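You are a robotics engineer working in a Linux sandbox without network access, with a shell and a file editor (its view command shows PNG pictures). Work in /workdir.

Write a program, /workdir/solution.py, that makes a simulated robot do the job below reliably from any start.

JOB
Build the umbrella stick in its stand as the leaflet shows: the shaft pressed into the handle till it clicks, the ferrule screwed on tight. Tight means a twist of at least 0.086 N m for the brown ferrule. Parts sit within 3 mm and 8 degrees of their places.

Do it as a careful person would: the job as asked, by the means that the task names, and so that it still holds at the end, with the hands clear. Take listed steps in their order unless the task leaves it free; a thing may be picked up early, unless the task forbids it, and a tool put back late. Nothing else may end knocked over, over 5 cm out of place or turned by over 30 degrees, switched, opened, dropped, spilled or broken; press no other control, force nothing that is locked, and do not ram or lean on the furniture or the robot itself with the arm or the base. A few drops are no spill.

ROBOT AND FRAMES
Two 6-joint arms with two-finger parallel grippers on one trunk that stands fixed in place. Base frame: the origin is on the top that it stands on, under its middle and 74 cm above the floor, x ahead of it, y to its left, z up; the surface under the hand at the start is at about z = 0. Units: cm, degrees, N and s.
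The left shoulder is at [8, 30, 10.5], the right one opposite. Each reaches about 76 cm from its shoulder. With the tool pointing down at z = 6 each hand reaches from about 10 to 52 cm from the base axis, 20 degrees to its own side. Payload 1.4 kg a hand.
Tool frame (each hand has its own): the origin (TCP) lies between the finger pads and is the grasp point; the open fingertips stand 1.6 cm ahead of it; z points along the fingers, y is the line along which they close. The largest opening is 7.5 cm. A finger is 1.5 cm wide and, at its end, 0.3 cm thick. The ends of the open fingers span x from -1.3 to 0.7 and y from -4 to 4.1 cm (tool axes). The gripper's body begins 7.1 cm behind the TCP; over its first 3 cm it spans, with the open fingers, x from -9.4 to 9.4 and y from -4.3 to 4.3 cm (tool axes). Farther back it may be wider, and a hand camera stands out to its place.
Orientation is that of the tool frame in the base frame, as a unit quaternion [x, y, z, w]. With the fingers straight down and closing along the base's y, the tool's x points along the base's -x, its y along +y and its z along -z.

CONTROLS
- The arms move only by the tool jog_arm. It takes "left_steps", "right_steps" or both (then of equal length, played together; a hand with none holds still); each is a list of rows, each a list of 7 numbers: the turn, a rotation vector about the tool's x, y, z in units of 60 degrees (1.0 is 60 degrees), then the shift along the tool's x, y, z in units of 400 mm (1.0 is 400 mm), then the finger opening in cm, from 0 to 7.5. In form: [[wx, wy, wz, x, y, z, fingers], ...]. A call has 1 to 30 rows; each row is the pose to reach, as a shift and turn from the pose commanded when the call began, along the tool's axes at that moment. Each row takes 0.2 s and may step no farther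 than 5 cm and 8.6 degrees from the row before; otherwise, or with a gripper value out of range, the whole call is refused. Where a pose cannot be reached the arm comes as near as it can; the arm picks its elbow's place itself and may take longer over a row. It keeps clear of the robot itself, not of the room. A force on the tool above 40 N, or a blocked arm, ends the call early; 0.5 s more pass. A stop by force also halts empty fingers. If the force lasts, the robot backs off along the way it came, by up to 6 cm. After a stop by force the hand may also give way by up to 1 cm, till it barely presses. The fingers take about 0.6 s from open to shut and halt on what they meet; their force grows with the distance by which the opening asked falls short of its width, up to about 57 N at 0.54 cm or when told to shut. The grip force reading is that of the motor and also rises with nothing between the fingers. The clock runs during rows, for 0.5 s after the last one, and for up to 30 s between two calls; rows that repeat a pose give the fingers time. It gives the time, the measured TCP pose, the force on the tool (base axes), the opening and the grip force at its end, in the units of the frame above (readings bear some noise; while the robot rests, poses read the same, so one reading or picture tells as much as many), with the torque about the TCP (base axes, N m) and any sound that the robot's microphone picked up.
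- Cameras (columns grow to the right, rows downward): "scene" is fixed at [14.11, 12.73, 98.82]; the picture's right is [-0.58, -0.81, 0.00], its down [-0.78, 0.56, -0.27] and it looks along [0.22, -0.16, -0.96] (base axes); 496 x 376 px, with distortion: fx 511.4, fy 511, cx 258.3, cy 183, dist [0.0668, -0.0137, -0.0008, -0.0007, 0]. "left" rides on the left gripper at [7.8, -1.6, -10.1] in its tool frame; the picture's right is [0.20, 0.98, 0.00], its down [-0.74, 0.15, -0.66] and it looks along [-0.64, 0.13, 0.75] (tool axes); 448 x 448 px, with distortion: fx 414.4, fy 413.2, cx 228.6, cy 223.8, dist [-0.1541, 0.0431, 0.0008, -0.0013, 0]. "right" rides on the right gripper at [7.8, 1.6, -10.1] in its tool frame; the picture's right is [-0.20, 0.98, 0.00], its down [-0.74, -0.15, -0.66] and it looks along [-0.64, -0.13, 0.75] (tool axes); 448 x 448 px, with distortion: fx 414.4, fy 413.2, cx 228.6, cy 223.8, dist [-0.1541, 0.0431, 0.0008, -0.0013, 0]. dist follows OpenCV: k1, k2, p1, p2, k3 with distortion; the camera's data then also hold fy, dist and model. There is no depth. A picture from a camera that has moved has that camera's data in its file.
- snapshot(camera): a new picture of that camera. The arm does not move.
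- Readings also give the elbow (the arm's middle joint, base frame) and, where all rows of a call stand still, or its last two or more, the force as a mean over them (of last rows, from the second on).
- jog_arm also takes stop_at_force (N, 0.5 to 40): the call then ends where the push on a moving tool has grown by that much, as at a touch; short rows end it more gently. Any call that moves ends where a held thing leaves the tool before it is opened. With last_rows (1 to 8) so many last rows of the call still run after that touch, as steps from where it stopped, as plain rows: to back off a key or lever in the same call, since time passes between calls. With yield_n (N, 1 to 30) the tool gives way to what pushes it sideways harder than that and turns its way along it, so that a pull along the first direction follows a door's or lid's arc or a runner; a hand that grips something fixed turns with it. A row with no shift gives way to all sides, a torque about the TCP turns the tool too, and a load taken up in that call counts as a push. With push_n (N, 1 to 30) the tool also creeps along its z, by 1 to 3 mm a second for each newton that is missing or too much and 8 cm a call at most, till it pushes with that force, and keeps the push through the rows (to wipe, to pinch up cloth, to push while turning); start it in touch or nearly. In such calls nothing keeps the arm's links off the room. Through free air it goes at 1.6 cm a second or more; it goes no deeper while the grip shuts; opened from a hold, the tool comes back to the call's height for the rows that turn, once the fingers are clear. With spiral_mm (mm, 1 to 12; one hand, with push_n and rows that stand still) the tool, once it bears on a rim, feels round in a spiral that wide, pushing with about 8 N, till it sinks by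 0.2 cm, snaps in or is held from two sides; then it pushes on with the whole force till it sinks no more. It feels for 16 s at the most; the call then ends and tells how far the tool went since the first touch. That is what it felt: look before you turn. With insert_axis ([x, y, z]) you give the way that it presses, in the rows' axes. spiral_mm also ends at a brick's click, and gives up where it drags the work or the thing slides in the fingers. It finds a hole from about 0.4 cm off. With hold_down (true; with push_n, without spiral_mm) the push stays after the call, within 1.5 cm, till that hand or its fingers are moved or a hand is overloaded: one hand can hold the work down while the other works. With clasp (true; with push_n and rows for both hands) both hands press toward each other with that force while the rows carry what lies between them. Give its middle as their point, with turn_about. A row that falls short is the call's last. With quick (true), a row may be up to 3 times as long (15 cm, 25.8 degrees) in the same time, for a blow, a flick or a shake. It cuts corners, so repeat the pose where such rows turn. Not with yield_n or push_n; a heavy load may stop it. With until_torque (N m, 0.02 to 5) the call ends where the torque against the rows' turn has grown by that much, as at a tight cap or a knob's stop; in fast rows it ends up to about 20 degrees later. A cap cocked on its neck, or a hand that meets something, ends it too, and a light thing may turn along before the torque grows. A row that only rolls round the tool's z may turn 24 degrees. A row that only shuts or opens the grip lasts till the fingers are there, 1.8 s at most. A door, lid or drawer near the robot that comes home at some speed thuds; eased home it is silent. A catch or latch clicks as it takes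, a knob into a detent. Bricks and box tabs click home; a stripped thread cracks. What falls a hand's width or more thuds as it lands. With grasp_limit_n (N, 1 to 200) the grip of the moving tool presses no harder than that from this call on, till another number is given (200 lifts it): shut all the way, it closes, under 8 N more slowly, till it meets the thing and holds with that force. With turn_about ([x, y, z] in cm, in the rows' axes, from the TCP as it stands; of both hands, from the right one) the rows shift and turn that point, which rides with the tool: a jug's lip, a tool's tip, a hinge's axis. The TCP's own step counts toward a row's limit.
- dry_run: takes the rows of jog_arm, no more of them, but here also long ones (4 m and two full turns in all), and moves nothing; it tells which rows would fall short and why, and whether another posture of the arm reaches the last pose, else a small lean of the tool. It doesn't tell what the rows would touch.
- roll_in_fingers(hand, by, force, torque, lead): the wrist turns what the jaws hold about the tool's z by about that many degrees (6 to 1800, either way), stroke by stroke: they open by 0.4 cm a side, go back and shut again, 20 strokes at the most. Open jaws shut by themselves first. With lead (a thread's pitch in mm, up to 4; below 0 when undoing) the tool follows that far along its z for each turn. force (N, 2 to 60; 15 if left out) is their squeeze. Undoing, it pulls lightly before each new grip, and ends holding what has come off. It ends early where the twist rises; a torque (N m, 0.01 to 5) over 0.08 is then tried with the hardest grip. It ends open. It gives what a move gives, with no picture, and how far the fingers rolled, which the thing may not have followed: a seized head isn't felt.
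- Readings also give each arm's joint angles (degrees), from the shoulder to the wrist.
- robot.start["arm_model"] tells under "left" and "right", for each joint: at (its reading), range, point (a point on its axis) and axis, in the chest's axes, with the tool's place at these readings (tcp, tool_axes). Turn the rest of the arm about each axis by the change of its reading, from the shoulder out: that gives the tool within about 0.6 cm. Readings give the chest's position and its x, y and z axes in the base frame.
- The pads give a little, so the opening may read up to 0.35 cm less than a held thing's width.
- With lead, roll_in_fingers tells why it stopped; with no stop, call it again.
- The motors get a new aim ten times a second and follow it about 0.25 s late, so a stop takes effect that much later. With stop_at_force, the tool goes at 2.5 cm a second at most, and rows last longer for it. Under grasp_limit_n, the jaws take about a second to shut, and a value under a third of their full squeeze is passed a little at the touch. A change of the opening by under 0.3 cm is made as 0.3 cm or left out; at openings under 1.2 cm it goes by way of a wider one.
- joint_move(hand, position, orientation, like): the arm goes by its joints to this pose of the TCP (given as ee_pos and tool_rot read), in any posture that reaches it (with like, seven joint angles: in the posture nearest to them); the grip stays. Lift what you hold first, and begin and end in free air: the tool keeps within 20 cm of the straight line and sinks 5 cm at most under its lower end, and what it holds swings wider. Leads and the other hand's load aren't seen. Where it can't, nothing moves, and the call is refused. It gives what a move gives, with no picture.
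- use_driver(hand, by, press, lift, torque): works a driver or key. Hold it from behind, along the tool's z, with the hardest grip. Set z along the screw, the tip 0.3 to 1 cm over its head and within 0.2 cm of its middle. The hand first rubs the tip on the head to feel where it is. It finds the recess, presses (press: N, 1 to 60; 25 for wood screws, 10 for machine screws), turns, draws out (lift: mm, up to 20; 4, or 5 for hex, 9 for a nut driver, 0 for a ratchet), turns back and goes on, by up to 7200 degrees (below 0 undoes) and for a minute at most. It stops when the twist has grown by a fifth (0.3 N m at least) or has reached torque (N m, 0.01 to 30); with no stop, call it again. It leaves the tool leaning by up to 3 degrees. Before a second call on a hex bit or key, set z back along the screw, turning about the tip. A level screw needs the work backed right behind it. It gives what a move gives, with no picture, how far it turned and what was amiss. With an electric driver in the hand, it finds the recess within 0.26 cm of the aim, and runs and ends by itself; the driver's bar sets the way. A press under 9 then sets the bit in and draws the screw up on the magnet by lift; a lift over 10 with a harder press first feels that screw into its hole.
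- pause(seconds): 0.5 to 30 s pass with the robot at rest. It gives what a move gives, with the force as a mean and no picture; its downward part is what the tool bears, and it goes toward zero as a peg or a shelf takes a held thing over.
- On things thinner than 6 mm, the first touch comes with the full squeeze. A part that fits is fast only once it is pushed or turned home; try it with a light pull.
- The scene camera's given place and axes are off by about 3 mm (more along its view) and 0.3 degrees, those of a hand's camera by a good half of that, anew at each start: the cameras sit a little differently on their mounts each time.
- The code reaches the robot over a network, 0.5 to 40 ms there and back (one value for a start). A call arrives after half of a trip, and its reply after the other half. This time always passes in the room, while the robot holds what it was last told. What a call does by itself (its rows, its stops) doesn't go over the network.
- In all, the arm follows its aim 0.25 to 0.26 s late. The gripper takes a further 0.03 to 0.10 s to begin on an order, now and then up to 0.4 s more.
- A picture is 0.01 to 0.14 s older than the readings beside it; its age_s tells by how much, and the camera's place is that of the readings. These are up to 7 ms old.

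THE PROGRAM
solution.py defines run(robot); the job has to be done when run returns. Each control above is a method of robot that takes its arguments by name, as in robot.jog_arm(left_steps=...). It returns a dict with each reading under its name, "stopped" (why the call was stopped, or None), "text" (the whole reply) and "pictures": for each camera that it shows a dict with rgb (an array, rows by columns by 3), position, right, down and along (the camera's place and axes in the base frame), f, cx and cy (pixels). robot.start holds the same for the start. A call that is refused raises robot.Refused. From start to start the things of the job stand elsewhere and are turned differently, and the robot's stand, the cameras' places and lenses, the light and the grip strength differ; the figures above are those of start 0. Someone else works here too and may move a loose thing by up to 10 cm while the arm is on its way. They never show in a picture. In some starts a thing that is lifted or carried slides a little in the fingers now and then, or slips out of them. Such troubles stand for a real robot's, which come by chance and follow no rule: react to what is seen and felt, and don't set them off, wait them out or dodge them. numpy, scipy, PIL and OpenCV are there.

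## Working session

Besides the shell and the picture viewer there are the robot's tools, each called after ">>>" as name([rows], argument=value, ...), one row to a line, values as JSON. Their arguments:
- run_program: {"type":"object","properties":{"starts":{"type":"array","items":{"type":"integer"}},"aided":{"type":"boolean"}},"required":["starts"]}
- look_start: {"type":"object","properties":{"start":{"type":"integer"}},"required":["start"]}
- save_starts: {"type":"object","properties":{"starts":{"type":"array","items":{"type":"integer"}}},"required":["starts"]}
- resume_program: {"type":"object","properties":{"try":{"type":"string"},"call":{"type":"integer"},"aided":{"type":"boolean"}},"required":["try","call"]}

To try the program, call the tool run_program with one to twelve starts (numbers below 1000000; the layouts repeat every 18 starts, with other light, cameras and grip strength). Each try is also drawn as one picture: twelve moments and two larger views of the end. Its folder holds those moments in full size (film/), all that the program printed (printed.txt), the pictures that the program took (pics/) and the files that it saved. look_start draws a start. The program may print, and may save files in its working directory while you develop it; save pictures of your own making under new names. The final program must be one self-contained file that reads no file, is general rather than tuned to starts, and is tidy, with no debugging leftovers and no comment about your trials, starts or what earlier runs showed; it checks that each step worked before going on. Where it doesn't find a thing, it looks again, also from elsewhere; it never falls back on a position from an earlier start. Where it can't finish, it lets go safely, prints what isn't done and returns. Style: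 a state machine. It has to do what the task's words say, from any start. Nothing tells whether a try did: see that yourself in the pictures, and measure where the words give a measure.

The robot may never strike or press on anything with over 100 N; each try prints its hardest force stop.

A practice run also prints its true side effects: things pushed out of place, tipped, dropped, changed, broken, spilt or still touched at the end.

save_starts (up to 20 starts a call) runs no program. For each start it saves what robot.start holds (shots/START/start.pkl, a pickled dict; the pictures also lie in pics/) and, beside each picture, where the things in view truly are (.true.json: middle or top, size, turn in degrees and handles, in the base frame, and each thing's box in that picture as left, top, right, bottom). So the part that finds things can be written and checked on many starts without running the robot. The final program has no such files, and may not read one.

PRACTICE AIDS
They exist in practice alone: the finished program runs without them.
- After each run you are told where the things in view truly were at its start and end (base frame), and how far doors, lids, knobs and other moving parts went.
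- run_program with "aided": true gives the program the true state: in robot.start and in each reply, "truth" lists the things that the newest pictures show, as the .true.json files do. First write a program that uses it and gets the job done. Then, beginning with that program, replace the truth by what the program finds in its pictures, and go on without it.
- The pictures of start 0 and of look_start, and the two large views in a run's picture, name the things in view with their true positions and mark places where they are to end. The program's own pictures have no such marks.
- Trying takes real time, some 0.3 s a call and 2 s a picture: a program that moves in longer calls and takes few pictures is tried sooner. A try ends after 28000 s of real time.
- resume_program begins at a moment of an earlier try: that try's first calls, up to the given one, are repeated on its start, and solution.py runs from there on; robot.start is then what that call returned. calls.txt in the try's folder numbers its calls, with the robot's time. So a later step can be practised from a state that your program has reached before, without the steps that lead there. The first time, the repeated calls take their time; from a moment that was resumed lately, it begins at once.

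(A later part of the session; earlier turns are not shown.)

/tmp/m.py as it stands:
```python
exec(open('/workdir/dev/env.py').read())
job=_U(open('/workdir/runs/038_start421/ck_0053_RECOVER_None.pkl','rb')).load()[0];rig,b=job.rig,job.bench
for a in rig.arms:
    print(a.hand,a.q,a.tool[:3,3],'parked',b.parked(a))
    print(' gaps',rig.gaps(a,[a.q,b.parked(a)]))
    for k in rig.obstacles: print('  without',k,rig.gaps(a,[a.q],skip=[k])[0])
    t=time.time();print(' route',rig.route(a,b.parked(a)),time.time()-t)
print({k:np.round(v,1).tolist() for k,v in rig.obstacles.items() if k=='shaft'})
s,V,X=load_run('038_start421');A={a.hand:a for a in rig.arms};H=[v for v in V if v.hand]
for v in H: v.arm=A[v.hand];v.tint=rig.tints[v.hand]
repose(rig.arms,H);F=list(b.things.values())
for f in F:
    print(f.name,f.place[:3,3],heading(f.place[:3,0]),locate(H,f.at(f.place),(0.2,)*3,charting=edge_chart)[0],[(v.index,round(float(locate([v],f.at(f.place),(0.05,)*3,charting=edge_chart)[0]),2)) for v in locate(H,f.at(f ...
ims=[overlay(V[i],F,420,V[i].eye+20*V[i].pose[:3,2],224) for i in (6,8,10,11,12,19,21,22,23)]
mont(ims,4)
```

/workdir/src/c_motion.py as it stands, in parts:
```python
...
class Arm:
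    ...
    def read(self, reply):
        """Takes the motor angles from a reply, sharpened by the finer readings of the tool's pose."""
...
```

```bash
cd /workdir && cat src/a_base.py src/c_motion.py | cut -c1-160
```

```text
"""Builds the umbrella stick in its stand.

Lengths are in cm and angles in degrees. A pose is a 4 x 4 matrix; a part's own frame lies in the
middle of its foot, with z up its axis.
"""
import collections
import copy
import enum
import functools
import itertools
import re
import time, pickle  #DBG

import cv2
import numpy as np
from scipy.spatial.transform import Rotation

rad, deg = np.radians, np.degrees
norm = np.linalg.norm
UP = np.array([0.0, 0.0, 1.0])


class Trouble(Exception):
    """A step did not work; the state machine decides what to try next."""


# ---------------------------------------------------------------------------------- geometry

def unit(v):
    v = np.asarray(v, float)
    return v / np.maximum(norm(v, axis=-1, keepdims=True), 1e-12)


def spin(axis, angle):
    """Rotation matrices about the x (0), y (1) or z (2) axis."""
    angle = rad(np.asarray(angle, float))
    i, j = (axis + 1) % 3, (axis + 2) % 3
    m = np.zeros(angle.shape + (3, 3))
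    m[..., axis, axis] = 1
    m[..., i, i] = m[..., j, j] = np.cos(angle)
    m[..., j, i] = np.sin(angle)
    m[..., i, j] = -m[..., j, i]
    return m


def turn(vector):
    return cv2.Rodrigues(rad(np.asarray(vector, float)))[0]


def turn_of(matrix):
    return deg(Rotation.from_matrix(matrix).as_rotvec())


def angle_between(a, b):
    return deg(np.arctan2(norm(np.cross(a, b)), np.dot(a, b)))


def swing(a, b):
    """The shortest rotation that takes direction a to direction b."""
    axis = np.cross(a, b)
    if norm(axis) < 1e-9:
        axis = np.cross(a, [0.6, 0.8, 0.0])
    return turn(unit(axis) * angle_between(a, b))


def heading(v):
    return deg(np.arctan2(v[1], v[0]))


def wrap(angle, period=360.0):
    return (angle + period / 2) % period - period / 2


def pose(position=(0, 0, 0), rotation=np.eye(3)):
    m = np.eye(4)
    m[:3, :3], m[:3, 3] = rotation, position
    return m


def inverse(m):
    return pose(-m[:3, :3].T @ m[:3, 3], m[:3, :3].T)


def carry(m, points):
    return np.asarray(points, float) @ m[:3, :3].T + m[:3, 3]


def moved(m, shift=(0, 0, 0), rotation=np.eye(3), about=None):
    """The pose after a turn about a point (its own origin by default) and a shift, in base axes."""
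    about = m[:3, 3] if about is None else about
    return pose(about + rotation @ (m[:3, 3] - about) + shift, rotation @ m[:3, :3])


def blend(a, b, share):
    return moved(a, (b[:3, 3] - a[:3, 3]) * share, turn(turn_of(b[:3, :3] @ a[:3, :3].T) * share))


def leaning(azimuth, lean):
    """Tool axes with the fingers leaning from straight down toward an azimuth, closing level."""
    return spin(2, azimuth) @ spin(1, 180 - lean)


# -------------------------------------------------------------------------------- kinematics

SHOULDER, UPPER_ARM, FOREARM, WRIST, HAND = 2.0, 26.4, (-6.0, 0.0, 24.5), 7.4, (4.4, 0.0, 16.62)
FLEX = np.array([0.0, 0.045, 0.09, 0.3, 1.1, 0.0])      # degrees per N m of the arm's own weight
PLAY = np.array([0.16, 0.05, 0.04, 0.055, 0.08, 0.1])   # between motor and link, either way


class Chain:
    """One arm's joints; the motors' angles differ from the links' by offsets and by flex."""

    def __init__(self, hand, start):
        model = start["arm_model"][hand]
        self.side = 1 if hand == "right" else -1
        self.base = np.round(np.add(start["chest position"], [*model["point"][0][:2], 0]), 1)
        self.low, self.high = np.delete(np.array(model["range"]), 2, 0).T
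        self.offset, self.footing = np.zeros(6), np.eye(3)

    def frames(self, q):
        """Tool poses, joint pivots and joint axes for link angles (..., 6)."""
        q, s = np.asarray(q, float), self.side
        r1 = self.footing @ spin(2, s * q[..., 0])
        r2 = r1 @ spin(1, q[..., 1])
        r3 = r2 @ spin(1, q[..., 2])
        r4 = r3 @ spin(1, q[..., 3])
        r6 = r4 @ spin(0, s * (q[..., 4] - 90)) @ spin(2, s * q[..., 5])
        p2 = self.base + r1[..., 0] * SHOULDER
        p3 = p2 + r2[..., 2] * UPPER_ARM
        p4 = p3 + r3 @ FOREARM
        p5 = p4 + r4[..., 2] * WRIST
        tool = np.zeros(q.shape[:-1] + (4, 4))
        tool[..., :3, :3], tool[..., :3, 3], tool[..., 3, 3] = r6, p5 + r6 @ HAND, 1
        pivots = np.stack([self.base + 0 * p2, p2, p3, p4, p5, p5], -2)
        axes = np.stack([s * r1[..., 2], r1[..., 1], r1[..., 1], r1[..., 1], s * r4[..., 0], s * r6[..., 2]], -2)
        return tool, pivots, axes

    def twists(self, q, point):
        """Shift of a point of the hand, and the hand's turn, per degree of each joint (6 x 6)."""
        _, pivots, axes = self.frames(q)
        return np.vstack([rad(np.cross(axes, point - pivots)).T, axes.T])

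    def solve(self, tool):
        """Link angles for a tool pose, or None if it is too far away."""
        w = (tool[:3, 3] - tool[:3, :3] @ HAND - self.base) @ self.footing
        m = spin(2, -heading(w)) @ self.footing.T @ tool[:3, :3]
        pitch = wrap(deg(np.arctan2(m[0, 2], m[2, 2])) - 130) + 130
        x = np.hypot(w[0], w[1]) - SHOULDER - WRIST * np.sin(rad(pitch))
        z = w[2] - WRIST * np.cos(rad(pitch))
        length = norm(FOREARM)
        cosine = (x * x + z * z - UPPER_ARM ** 2 - length ** 2) / (2 * UPPER_ARM * length)
        if abs(cosine) > 1:
            return None
        bend = np.arccos(cosine)
        q2 = deg(np.arctan2(x, z) - np.arctan2(length * np.sin(bend), UPPER_ARM + length * cosine))
        q3 = deg(bend - np.arctan2(FOREARM[0], FOREARM[2]))
        q5 = 90 - self.side * deg(np.arcsin(np.clip(m[1, 2], -1, 1)))
        return np.array([self.side * heading(w), q2, q3, pitch - q2 - q3, q5, self.side * heading(m[1, 1::-1])])

    def sag(self, q):
        tool, p, axes = self.frames(q)
        weights = np.array([0.0, 1.3, 1.0, 0.45, 0.4, 0.6]) * 0.0981
        centres = np.array([p[0], (p[1] + p[2]) / 2, (p[2] + p[3]) / 2, 0.4 * p[3] + 0.6 * p[4], p[4],
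                            p[4] + 7 * tool[:3, 2]])
        levers = np.array([weights[j:] @ (centres[j:] - p[j]) for j in range(6)])
        return FLEX * np.sum(axes * np.cross(levers, -UP), 1)

    def links(self, motors):
        return motors + self.offset + self.sag(motors)

    def tool(self, motors):
        return self.frames(self.links(motors))[0]

    def motors(self, tool, margin=2.0):
        """Motor angles for a true tool pose, or None if it is out of reach."""
        q = self.solve(tool)
        if q is None:
            return None
        q = q - self.offset - self.sag(q - self.offset)
        return q if self.room(q) >= margin else None

    def room(self, q):
        """How far the joints are from their limits and the elbow from being straight."""
        return min((q - self.low).min(), (self.high - q).min(), q[2] - 12)


# ----------------------------------------------------------------------------------- cameras

class View:
    """A picture with its lens and the pose of its camera."""

    def __init__(self, picture):
        self.rgb = np.ascontiguousarray(picture["rgb"], np.uint8)
        self.height, self.width = self.rgb.shape[:2]
        self.focal = np.array([picture["f"], picture.get("fy", picture["f"])])
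        self.centre = np.array([picture["cx"], picture["cy"]]) - 0.5
        self.lens = np.array(picture.get("dist", np.zeros(5)), float)
        axes = np.array([picture["right"], picture["down"], picture["along"]]).T
        self.pose = pose(picture["position"], Rotation.from_matrix(axes).as_matrix())
        self.arm, self.tools, self.openings, self.balls = None, {}, {}, []
        self.tint = np.zeros(3)

    def correct(self, change):
        """Shifts and turns the camera, and with it the hand that it rides on."""
        before, self.pose = self.pose, moved(self.pose, change[:3], turn(change[3:]))
        if self.arm:
            self.tools[self.arm.hand] = self.pose @ inverse(before) @ self.tools[self.arm.hand]

    @property
    def eye(self):
        return self.pose[:3, 3]

    def project(self, points):
        p = (np.asarray(points, float) - self.eye) @ self.pose[:3, :3]
        depth = np.maximum(p[..., 2], 0.01)
        x, y = np.clip(p[..., 0] / depth, -1.2, 1.2), np.clip(p[..., 1] / depth, -1.2, 1.2)
        k1, k2, p1, p2, k3 = self.lens
        r = x * x + y * y
        gain = 1 + r * (k1 + r * (k2 + r * k3))
        bent = [x * gain + 2 * p1 * x * y + p2 * (r + 2 * x * x), y * gain + p1 * (r + 2 * y * y) + 2 * p2 * x * y]
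        return np.stack(bent, -1) * self.focal + self.centre

    def rays(self, pixels):
        """Unit directions of pixels in the camera's own axes."""
        matrix = np.array([[self.focal[0], 0, self.centre[0]], [0, self.focal[1], self.centre[1]], [0, 0, 1]])
        flat = cv2.undistortPoints(np.asarray(pixels, float).reshape(-1, 1, 2), matrix, self.lens)[:, 0]
        return unit(np.c_[flat, np.ones(len(flat))])

    def on_level(self, pixels, z):
        rays = self.rays(pixels) @ self.pose[:3, :3].T
        return self.eye + rays * ((z - self.eye[2]) / np.minimum(rays[:, 2], -1e-3))[:, None]

    def inside(self, pixels, border=3):
        return np.all((pixels >= border) & (pixels <= np.array([self.width, self.height]) - 1 - border), -1)


def sample(image, pixels):
    """Bilinear values of an image at pixels (..., 2)."""
    flat = np.asarray(pixels, np.float32).reshape(-1, 2)
    grid = np.resize(flat, (len(flat) // 1024 + 1, 1024, 2)) if len(flat) else np.zeros((1, 1024, 2), np.float32)
    values = cv2.remap(image, grid, None, cv2.INTER_LINEAR, borderMode=cv2.BORDER_REPLICATE)
    return values.reshape((-1,) + image.shape[2:])[:len(flat)].reshape(np.shape(pixels)[:-1] + image.shape[2:])


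# ------------------------------------------------------------------------------ arms in motion

OPEN = 7.5
TRAVEL_FLOOR = 6.0
FRICTION = np.array([0.35, 1.0, 0.85, 1.0, 0.65, 0.7])        # degrees that a moving joint trails its aim
STIFFNESS = np.array([1.4, 1.4, 1.4, 0.16, 0.16, 0.16])       # N m per degree between aim and joint
BREAKAWAY = np.array([0.55, 1.45, 1.2, 1.3, 0.9, 1.05])       # smallest pulse that moves a resting joint

FINGER_BALLS = np.array([(x, radius, z, radius) for z, radius, xs in (
    (1.38, 0.22, (-0.35, 0.1, 0.5)), (0.7, 0.27, (-0.9, -0.25, 0.45)), (0.0, 0.33, (-1.5, -0.6, 0.4)),
    (-1.0, 0.5, (-2.3, -1.0, 0.25)), (-2.2, 0.7, (-3.2, -1.6, 0.0)), (-3.6, 0.95, (-4.4, -2.3, -0.2)),
    (-5.8, 1.3, (-8.3, -6.3, -4.3, -2.3, -0.5))) for x in xs])
BODY_BALLS = np.array(
    [(x, y, -8.0, 1.25) for x in (-8.6, -6.5, -4.4, -2.3, -0.3) for y in (-3.2, -1.1, 1.1, 3.2)]
    + [(-4.4, 0, z, 3.2) for z in (-11, -14, -17, -20)] + [(-8.3, 0, -9.8, 1.7), (-8.4, 0, -16.6, 3.4)])
CAMERA_BALLS = np.array([(x, 0.2 * x, -12 + 0.08 * x, 0.8) for x in (0, 1.7, 3.4, 5.1, 6.8)]
                        + [(8.7, 1.8, -11.1, 1.6)])
LINK_RADII = (4.5, 4.5, 4.5, 6, 4.5, 4.5, 4.5, 4.5)             # along the upper arm and the forearm
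TRUNK = [(0, 5.6, 5.5), (0, 3.4, 15), (-3, 3.4, 100)]           # x, radius, top
SPACING = 2.0                                                   # kept between the arms


class Arm:
    """What is known of one arm: its readings, its aim, its friction and what it holds."""

    def __init__(self, hand, start):
        self.hand, self.nominal = hand, Chain(hand, start)
        self.slack = np.zeros(6)
        self.lag = np.array([-FRICTION, FRICTION])
        self.pulse = np.array([BREAKAWAY, BREAKAWAY])
        self.grip = OPEN
        self.load, self.refused = None, []
        self.q = None
        self.read(start)
        self.aim = self.q.copy()
        self.nominal_mount = inverse(self.nominal.frames(self.q)[0]) @ View(start["pictures"][hand]).pose
        self.chain, self.mount = copy.copy(self.nominal), self.nominal_mount

    def read(self, reply):
        """Takes the motor angles from a reply, sharpened by the finer readings of the tool's pose."""
        q = np.delete(np.array(reply[self.hand + "_joint angles"], float), 2)
        tool = self.nominal.frames(q)[0]
        rotation = Rotation.from_quat(reply[self.hand + "_tool_rot"]).as_matrix()
        miss = np.r_[reply[self.hand + "_ee_pos"] - tool[:3, 3], turn_of(rotation @ tool[:3, :3].T), np.zeros(6)]
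        weight = 1 / np.repeat([0.008, 0.06, 0.035, 0.035], 3)
        system = np.vstack([self.nominal.twists(q, tool[:3, 3]), np.eye(6)])
        q += np.linalg.lstsq(system * weight[:, None], miss * weight, rcond=None)[0]
        if self.q is not None:
            self.slack = np.clip(self.slack - (q - self.q), -PLAY, PLAY)
        self.q = q
        self.opening = reply[self.hand + "_grip_width"]
        self.force, self.torque = (np.array(reply[self.hand + key], float) for key in ("_force", "_torque"))

    @property
    def links(self):
        return self.chain.links(self.q) + self.slack

    @property
    def tool(self):
        return self.chain.frames(self.links)[0]

    @property
    def rest(self):
        """The aim, relative to the joints, at which friction holds them best."""
        return self.lag.mean(0)

    def rows(self, aims, grips):
        start = inverse(self.chain.frames(self.aim)[0])
        steps = [start @ tool for tool in self.chain.frames(np.array(aims))[0]]
        return [[*map(float, turn_of(s[:3, :3]) / 60), *map(float, s[:3, 3] / 40), float(grip)]
                for s, grip in zip(steps, grips)]

    def shoulder(self, motors):
        return self.chain.frames(motors)[1][..., :2, :].mean(-2)

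    def balls(self, motors, opening=None, load=True):
        """Centres (n, m, 3) and radii (m) of balls that cover the arm; the finger balls come first."""
        motors = np.atleast_2d(motors)
        tools, p, _ = self.chain.frames(motors + self.chain.links(motors[0]) - motors[0])
        finger = FINGER_BALLS + [0, (opening or max(self.opening, self.grip)) / 2, 0, 0]
        local = [finger, finger * [1, -1, 1, 1], BODY_BALLS, CAMERA_BALLS * [1, self.chain.side, 1, 1]]
        if load and self.load is not None:
            covering = self.load.shape.balls
            local.append(np.c_[carry(self.load.place, covering[:, :3]), covering[:, 3]])
        local = np.vstack(local)
        centres = local[:, :3] @ tools[:, :3, :3].transpose(0, 2, 1) + tools[:, None, :3, 3]
        links = [p[:, j] + share * (p[:, j + 1] - p[:, j]) for j in (1, 2) for share in (0.25, 0.5, 0.75, 1.0)]
        return np.concatenate([centres, np.stack(links, 1)], 1), np.r_[local[:, 3], LINK_RADII]


def prism(place, half=(0.0, 0.0), radius=0.0, top=0.0):
    """An upright obstacle: a rectangle with rounded corners that reaches up to a height."""
    return [place[0, 3], place[1, 3], *unit(place[:2, 0] + 1e-9), *half, radius, top]


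def prism_distance(points, prisms):
    """Distances (..., k) of points from upright obstacles; below zero inside."""
    x, y, c, s, half_x, half_y, radius, top = np.asarray(prisms, float).T
    dx, dy = points[..., :1] - x, points[..., 1:2] - y
    u, v = abs(c * dx + s * dy) - half_x, abs(c * dy - s * dx) - half_y
    side = np.hypot(np.maximum(u, 0), np.maximum(v, 0)) + np.minimum(np.maximum(u, v), 0) - radius
    over = points[..., 2:] - top
    return np.hypot(np.maximum(side, 0), np.maximum(over, 0)) + np.minimum(np.maximum(side, over), 0)


class Rig:
    """Both arms, moved through a room whose obstacles are known."""

    def __init__(self, robot):
        self.robot = robot
        self.left, self.right = self.arms = [Arm(hand, robot.start) for hand in ("left", "right")]
        self.heard, self.random = "", np.random.default_rng(0)
        self.leeway = 0.0       # how far a hand may enter the wide berth that the arms' base plates are given
        self.reset()

    def reset(self):
        """Forgets the calibration and the room."""
        for arm in self.arms:
            arm.chain, arm.mount = copy.copy(arm.nominal), arm.nominal_mount
        bases = [prism(pose(arm.chain.base), (0, 7.1), 4.8, 7.8) for arm in self.arms]
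        self.obstacles = {"robot": bases + [prism(pose([x, 0, 0]), radius=radius, top=top) for x, radius, top in TRUNK]}
        self.wall, self.scene_error, self.tints = None, np.eye(4), {}

    def other(self, arm):
        return self.right if arm is self.left else self.left

    # -- talking to the robot

    def take(self, reply):
        for arm in self.arms:
            arm.read(reply)
        self.heard += " ".join(line for line in reply["text"].splitlines() if "sound" in line or "heard" in line)
        self.note(reply)  #DBG
        return reply

    def send(self, arm, aims, grips=None, **options):
        """Plays a list of motor aims, one row each."""
        grips = [arm.grip] * len(aims) if grips is None else grips
        aims, rows = np.clip(aims, arm.chain.low + 0.3, arm.chain.high - 0.3), []
        for before, aim, grip in zip([arm.aim, *aims], aims, grips):
            a, b = arm.chain.frames([before, aim])[0]
            pieces = int(max(norm(b[:3, 3] - a[:3, 3]) / 4.7, norm(turn_of(b[:3, :3] @ a[:3, :3].T)) / 8.2)) + 1
            rows += [(between, grip) for between in np.linspace(before, aim, pieces + 1)[1:]]
        aims, grips = zip(*rows)
        for first in range(0, len(aims), 30):
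            part = slice(first, first + 30)
            try:
                reply = self.robot.jog_arm(**{arm.hand + "_steps": arm.rows(aims[part], grips[part])}, **options)
            except self.robot.Refused as refusal:
                raise Trouble(f"a move was refused: {refusal}")
            self.take(reply)
            arm.aim, arm.grip = np.array(aims[part][-1]), grips[part][-1]
            AIMS[self.calls] = arm.hand, arm.aim.copy(), options  #DBG
            if reply["stopped"] or "out of reach" in reply["text"]:
                arm.refused += [aims[part][int(row) - 1] for row in re.findall(r"\(row (\d+):", reply["text"])]
                self.regain(arm)
                raise Trouble(f"a move ended early: {reply['stopped'] or 'out of reach'}")

    def regain(self, arm):
        """After a move that ended early, makes the aim known again by setting it to where the arm is."""
        arm.aim = arm.q.copy()
        tool = arm.nominal.frames(arm.aim)[0]
        try:
            self.take(self.robot.joint_move(hand=arm.hand, position=tool[:3, 3].tolist(),
                                            orientation=Rotation.from_matrix(tool[:3, :3]).as_quat().tolist()))
        except self.robot.Refused:
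            pass

    def snapshot(self, arm=None):
        camera = arm.hand if arm else "scene"
        reply = self.robot.snapshot(camera=camera)
        self.truth = reply.get("truth")  #DBG
        picture = reply["pictures"][camera]
        view = View(picture)
        view.arm, view.tint = arm, self.tints.get(camera, view.tint)
        view.tools = {a.hand: a.tool for a in self.arms}
        view.openings = {a.hand: a.opening for a in self.arms}
        if arm:
            view.motors, view.slack = arm.q.copy(), arm.slack.copy()
            view.pose = arm.tool @ arm.mount
        else:
            view.pose = self.scene_error @ view.pose
        self.keep(view, picture)  #DBG
        return view

    # -- moving against friction

    def follow(self, arm, path, speed=2.0, learn=True, **options):
        """Runs along a path of motor angles at `speed` cm a row, with the aim ahead by each joint's friction."""
        path = np.vstack([arm.q, path])
        dense = np.vstack([np.linspace(a, b, int(abs(b - a).max()) + 2) for a, b in zip(path, path[1:])])
        changes = np.diff(arm.chain.frames(dense)[0], axis=0)
        steps = np.max([norm(changes[:, :3, 3], axis=1), 0.55 * deg(norm(changes[:, :3, :3], axis=(1, 2))) / np.sqrt(2),
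                        0.5 * norm(np.diff(dense, axis=0), axis=1)], 0)
        length = np.r_[0, np.cumsum(steps)]
        count = int(length[-1] / speed) + 3
        pace = np.minimum(np.minimum(np.arange(count), np.arange(count)[::-1] * 0.7) + 0.6, 2.0)
        while length[-1] * pace.max() / pace.sum() > speed * 1.1:
            pace = np.insert(pace, pace.argmax(), pace.max())
        marks = np.r_[0, np.cumsum(pace)] / pace.sum() * length[-1]
        points = np.array([np.interp(marks, length, joint) for joint in dense.T]).T
        drift, aims, furthest = np.zeros(6), [], points[0]
        for point in points[1:]:
            drift = np.where(abs(point - furthest) > 0.12, np.sign(point - furthest), drift)
            furthest = np.where((point - furthest) * drift > 0, point, furthest)
            aims.append(point + np.select([drift < 0, drift > 0], arm.lag, arm.rest))
        self.send(arm, aims + aims[-1:], **options)
        if learn:
            for j in np.flatnonzero(abs(points[-1] - points[max(-6, -len(points))]) > 1.0):
                way = int(drift[j] > 0)
                trailing = np.clip((arm.aim[j] - arm.q[j]) * drift[j], -0.3, 2.0) * drift[j]
                arm.lag[way, j] += 0.25 * (trailing - arm.lag[way, j])

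    def straight(self, arm, goal, start=None):
        """Motor angles along the straight line to a tool pose, or None if some lie out of reach."""
        start = arm.chain.tool(arm.q) if start is None else start
        count = int(max(norm(goal[:3, 3] - start[:3, 3]), norm(turn_of(goal[:3, :3] @ start[:3, :3].T)) / 5)) + 1
        path = [arm.chain.motors(blend(start, goal, (k + 1) / count), 0.3) for k in range(count)]
        return None if any(q is None for q in path) else np.array(path)

    def slide(self, arm, goal, speed=0.8, **options):
        path = self.straight(arm, goal)
        if path is None:
            raise Trouble("a straight move is out of reach")
        self.follow(arm, path, speed, **options)

    def draw(self, arm, shift, speed):
        """Moves the tool straight by a shift, or by as much of it as is in reach."""
        for share in (1.0, 0.8, 0.6, 0.4):
            path = self.straight(arm, moved(arm.tool, share * shift))
            if path is not None:
                return self.follow(arm, path, speed)

    def nudge(self, arm, change):
        """Moves resting joints by fractions of a degree: a short pulse of the aim breaks them loose."""
        way, joints = (change > 0).astype(int), np.arange(6)
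        size, before, slack = np.minimum(abs(change), 0.6), arm.q, arm.slack
        kick = np.sign(change) * (arm.pulse[way, joints] + 1.3 * size)
        landing = before + arm.rest + change
        self.send(arm, [np.where(size > 0, landing + kick - np.sign(change) * size, landing), landing])
        gone = (arm.q - before) * np.sign(change)
        arm.slack = np.where(abs(arm.q - before) > 0.15, -0.3 * PLAY * np.sign(arm.q - before), slack)
        NUDGES.append((arm.hand, before, change, kick, arm.rest, arm.q - before))  #DBG
        adjust = np.select([gone < 0.35 * abs(change), gone > 1.5 * abs(change) + 0.05], [0.14, -0.2], 0.0)
        arm.pulse[way, joints] = np.clip(arm.pulse[way, joints] + adjust * (size > 0), 0.4 * BREAKAWAY, 1.8 * BREAKAWAY)

    def settle(self, arm, goal, point=(0, 0, 0), within=(0.1, 0.1, 1.5, 2.0), course=UP, tries=12):
        """Nudges the tool until a point of it lies as at the goal pose. Returns the miss in tolerances.

        `within` allows a miss beside a course, in height, in tilt and in heading.
        """
        gauge = np.diag(1 / np.repeat(within, (2, 1, 2, 1)))
        gauge[:2, 2] = -course[:2] / course[2] / within[0]
        ease = np.array([0.12, 0.2, 0.25, 0.5, 0.6, 0.7])
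        for attempt in range(tries + 1):
            tool = arm.tool
            miss = gauge @ np.r_[carry(goal, point) - carry(tool, point), turn_of(goal[:3, :3] @ tool[:3, :3].T)]
            worst = max(norm(miss[:2]), abs(miss[2]), norm(miss[3:5]), abs(miss[5]))
            if worst <= 1 or attempt == tries:
                self.log("settle", attempt, worst.round(1)) if worst > 1 or attempt > 7 else None  #DBG
                return worst
            system = gauge @ arm.chain.twists(arm.links, carry(tool, point))
            change = np.zeros(6)
            for count in range(1, 7):
                options = []
                for joints in map(list, itertools.combinations(range(6), count)):
                    a = system[:, joints]
                    step = np.linalg.solve(a.T @ a + np.diag(0.01 / ease[joints] ** 2), a.T @ miss)
                    options.append((norm(miss - a @ step) + 0.1 * norm(step / ease[joints]), joints, step))
                _, joints, step = min(options, key=lambda option: option[0])
                if norm(miss - system[:, joints] @ step) < 0.7 or count == 6:
                    change[joints] = step
                    break
            if abs(change).max() > 1.2:
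                self.follow(arm, [arm.q + change], 0.5)
            else:
                self.nudge(arm, change)

    def set_grip(self, arm, opening, **options):
        self.send(arm, [arm.q + arm.rest] * 3, [opening] * 3, **options)

    def squeeze(self, arm, newtons):
        self.set_grip(arm, 0.0, grasp_limit_n=newtons)
        self.set_grip(arm, 0.0)

    def clicked(self):
        return "snap" in self.heard or "click" in self.heard

    # -- keeping clear

    def gaps(self, arm, motors, skip=(), opening=None, load=True, partner=None):
        """For each set of motor angles: the arm's smallest gap to anything else, and its height over the table."""
        motors = np.atleast_2d(motors)
        centres, radii = arm.balls(motors, opening, load)
        prisms = [p for name, group in self.obstacles.items() if name not in skip for p in group]
        reach = prism_distance(centres, prisms)
        reach[..., :2] += self.leeway
        reach[:, -8:, :2] = np.inf
        gaps = reach.min(-1)
        if self.wall is not None:
            local = carry(inverse(self.wall), centres)
            gaps = np.minimum(gaps, np.maximum(local[..., 2], -local[..., 0]))
        other = self.other(arm)
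        partner = other.q if partner is None else partner
        theirs, their_radii = other.balls(partner)
        theirs, their_radii = np.vstack([theirs[0], other.shoulder(partner)]), np.r_[their_radii + SPACING, 6.2]
        squares = (centres ** 2).sum(-1)[..., None] + (theirs ** 2).sum(-1) - 2 * centres @ theirs.T
        between = np.sqrt(np.maximum(squares, 0)) - radii[:, None] - their_radii
        own = np.concatenate([arm.shoulder(motors)[:, None], centres[:, -8:-5]], 1)
        folded = norm(centres[:, :-8, None] - own[:, None], axis=-1) - radii[:-8, None] - (6.1, 5.5, 5.5, 5.5)
        refused = [abs(motors - q).max(1) / 6 - 1 for q in arm.refused]
        return (np.min([(gaps - radii).min(1), between.min((1, 2)), folded.min((1, 2)), *refused], 0),
                (centres[..., 2] - radii).min(1))

    def clearance(self, arm, motors, floor=0.0, **options):
        gaps, heights = self.gaps(arm, motors, **options)
        return min(gaps.min(), heights.min() - floor)

    def route(self, arm, goal, margin=2.0):
        """A path of motor angles to the goal that keeps clear of everything, or None."""
        ends = np.array(self.gaps(arm, [arm.q, goal]))[..., None]

        def free(a, b):
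            line = np.linspace(a, b, int(abs(b - a).max() / 1.5) + 2)
            away = np.array([abs(line - end).max(1) for end in (arm.q, goal)])
            need = np.minimum([[margin], [TRAVEL_FLOOR + margin]], (ends - 0.3 + [[[0.08]], [[0.15]]] * away).min(1))
            return np.all(np.array(self.gaps(arm, line)) >= need)

        if free(arm.q, goal):
            return [goal]
        low, high = arm.chain.low + 3, arm.chain.high - 3
        trees = [[[arm.q]], [[goal]]]
        for attempt in range(400):
            mine, theirs = trees[attempt % 2], trees[1 - attempt % 2]
            branch = mine[0 if attempt < 40 else self.random.integers(len(mine))]
            share = self.random.uniform(0, 0.6)
            point = branch[-1] + share * (theirs[0][0] - branch[-1])
            point += self.random.normal(size=6) * [10, 14, 14, 14, 4, 4] * self.random.uniform(0.4, 1.4)
            point = np.clip(point + [0, -10, 3, -3, 0, 0], low, high)
            if not free(branch[-1], point):
                continue
            mine.append(branch + [point])
            for end in sorted(theirs, key=lambda b: abs(b[-1] - point).max())[:3]:
                if free(point, end[-1]):
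                    path = mine[-1] + end[::-1] if attempt % 2 == 0 else end + mine[-1][::-1]
                    for _ in range(3):
                        for k in range(1, len(path) - 1):
                            nearer = 0.65 * path[k] + 0.175 * (path[k - 1] + path[k + 1])
                            if free(path[k - 1], nearer) and free(nearer, path[k + 1]):
                                path[k] = nearer
                    return path[1:]
        return None

    def go(self, arm, goal):
        """Goes through free air to some motor angles, by a wider way if one is refused. Returns whether it did."""
        for margin in (2.0, 3.5, 5.0):
            path = None if goal is None else self.route(arm, goal, margin) or self.route(arm, goal, 1.0)
            if path is None:
                break
            try:
                if abs(goal - arm.q).max() > 1:
                    self.follow(arm, path, 3.2)
                return True
            except Trouble as trouble:
                self.log("TRAVEL", trouble, np.array(path))  #DBG
                if "reach" not in str(trouble):
                    raise
        return False

    def travel(self, arm, goal):
        if not self.go(arm, goal):
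            raise Trouble("there is no free way for the arm")
```

```bash
cd /workdir && python - <<'E'
s=open('/tmp/m.py').read().split('\n')
s=[s[0],s[1]]+s[8:]
open('/tmp/m2.py','w').write('\n'.join(s))
E
OMP_NUM_THREADS=1 python /tmp/m2.py 2>&1 | cut -c1-400 | head -20; grep -n -E "fixture|calibrated|TROUBLE|trouble" runs/038_start421/log.txt | cut -c1-300 | head -12
```

```text
stand [35.41  3.11 -0.  ] -2.6195408701400646 0.5218443781137466 [(6, 0.64), (8, 0.47), (10, 0.47), (11, 0.42), (12, 0.46), (17, 0.62), (19, 0.64), (21, 0.62), (22, 0.66), (23, 0.46)]
board [ 26.47 -12.09   0.  ] 9.16646440374879 0.5308266232411066 [(8, 0.51), (10, 0.71), (11, 0.56), (19, 0.39), (21, 0.56), (22, 0.56)]
board [34.44 20.04  0.  ] 161.10709566689312 0.4209036997386387 [(8, 0.48), (10, 0.26), (12, 0.3), (19, 0.35), (21, 0.41), (22, 0.55), (23, 0.26)]
2:[8 16s] fixture stand 0.92 [34.5   4.25  0.  ] 0 2
3:[8 16s] fixture board 1 0.9 [ 26.31 -11.52   0.  ] 12 2
4:[8 16s] fixture board 2 0.78 [33.71 21.93  0.  ] 162 2
6:[53 109s] calibrated 22 4888 [array([ 1.83,  0.31, -0.53, -4.46, -1.53,  0.55]), array([-2.25,  0.98, -0.77,  2.67,  1.76,  2.17])] [-1.78 -1.53  0.  ] [array([35.41,  3.11]), array([ 26.47, -12.09]), array([34.44, 20.04])]
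7:[53 109s] TROUBLE the hands' cameras do not agree with the picture from above 
9:[53 109s] TROUBLE there is no free way for the arm 
11:[53 109s] TROUBLE there is no free way for the arm 
13:[53 109s] TROUBLE there is no free way for the arm 
15:[53 109s] TROUBLE there is no free way for the arm 
17:[53 109s] TROUBLE there is no free way for the arm 
19:[53 109s] TROUBLE there is no free way for the arm 
21:[53 109s] TROUBLE there is no free way for the arm 
```

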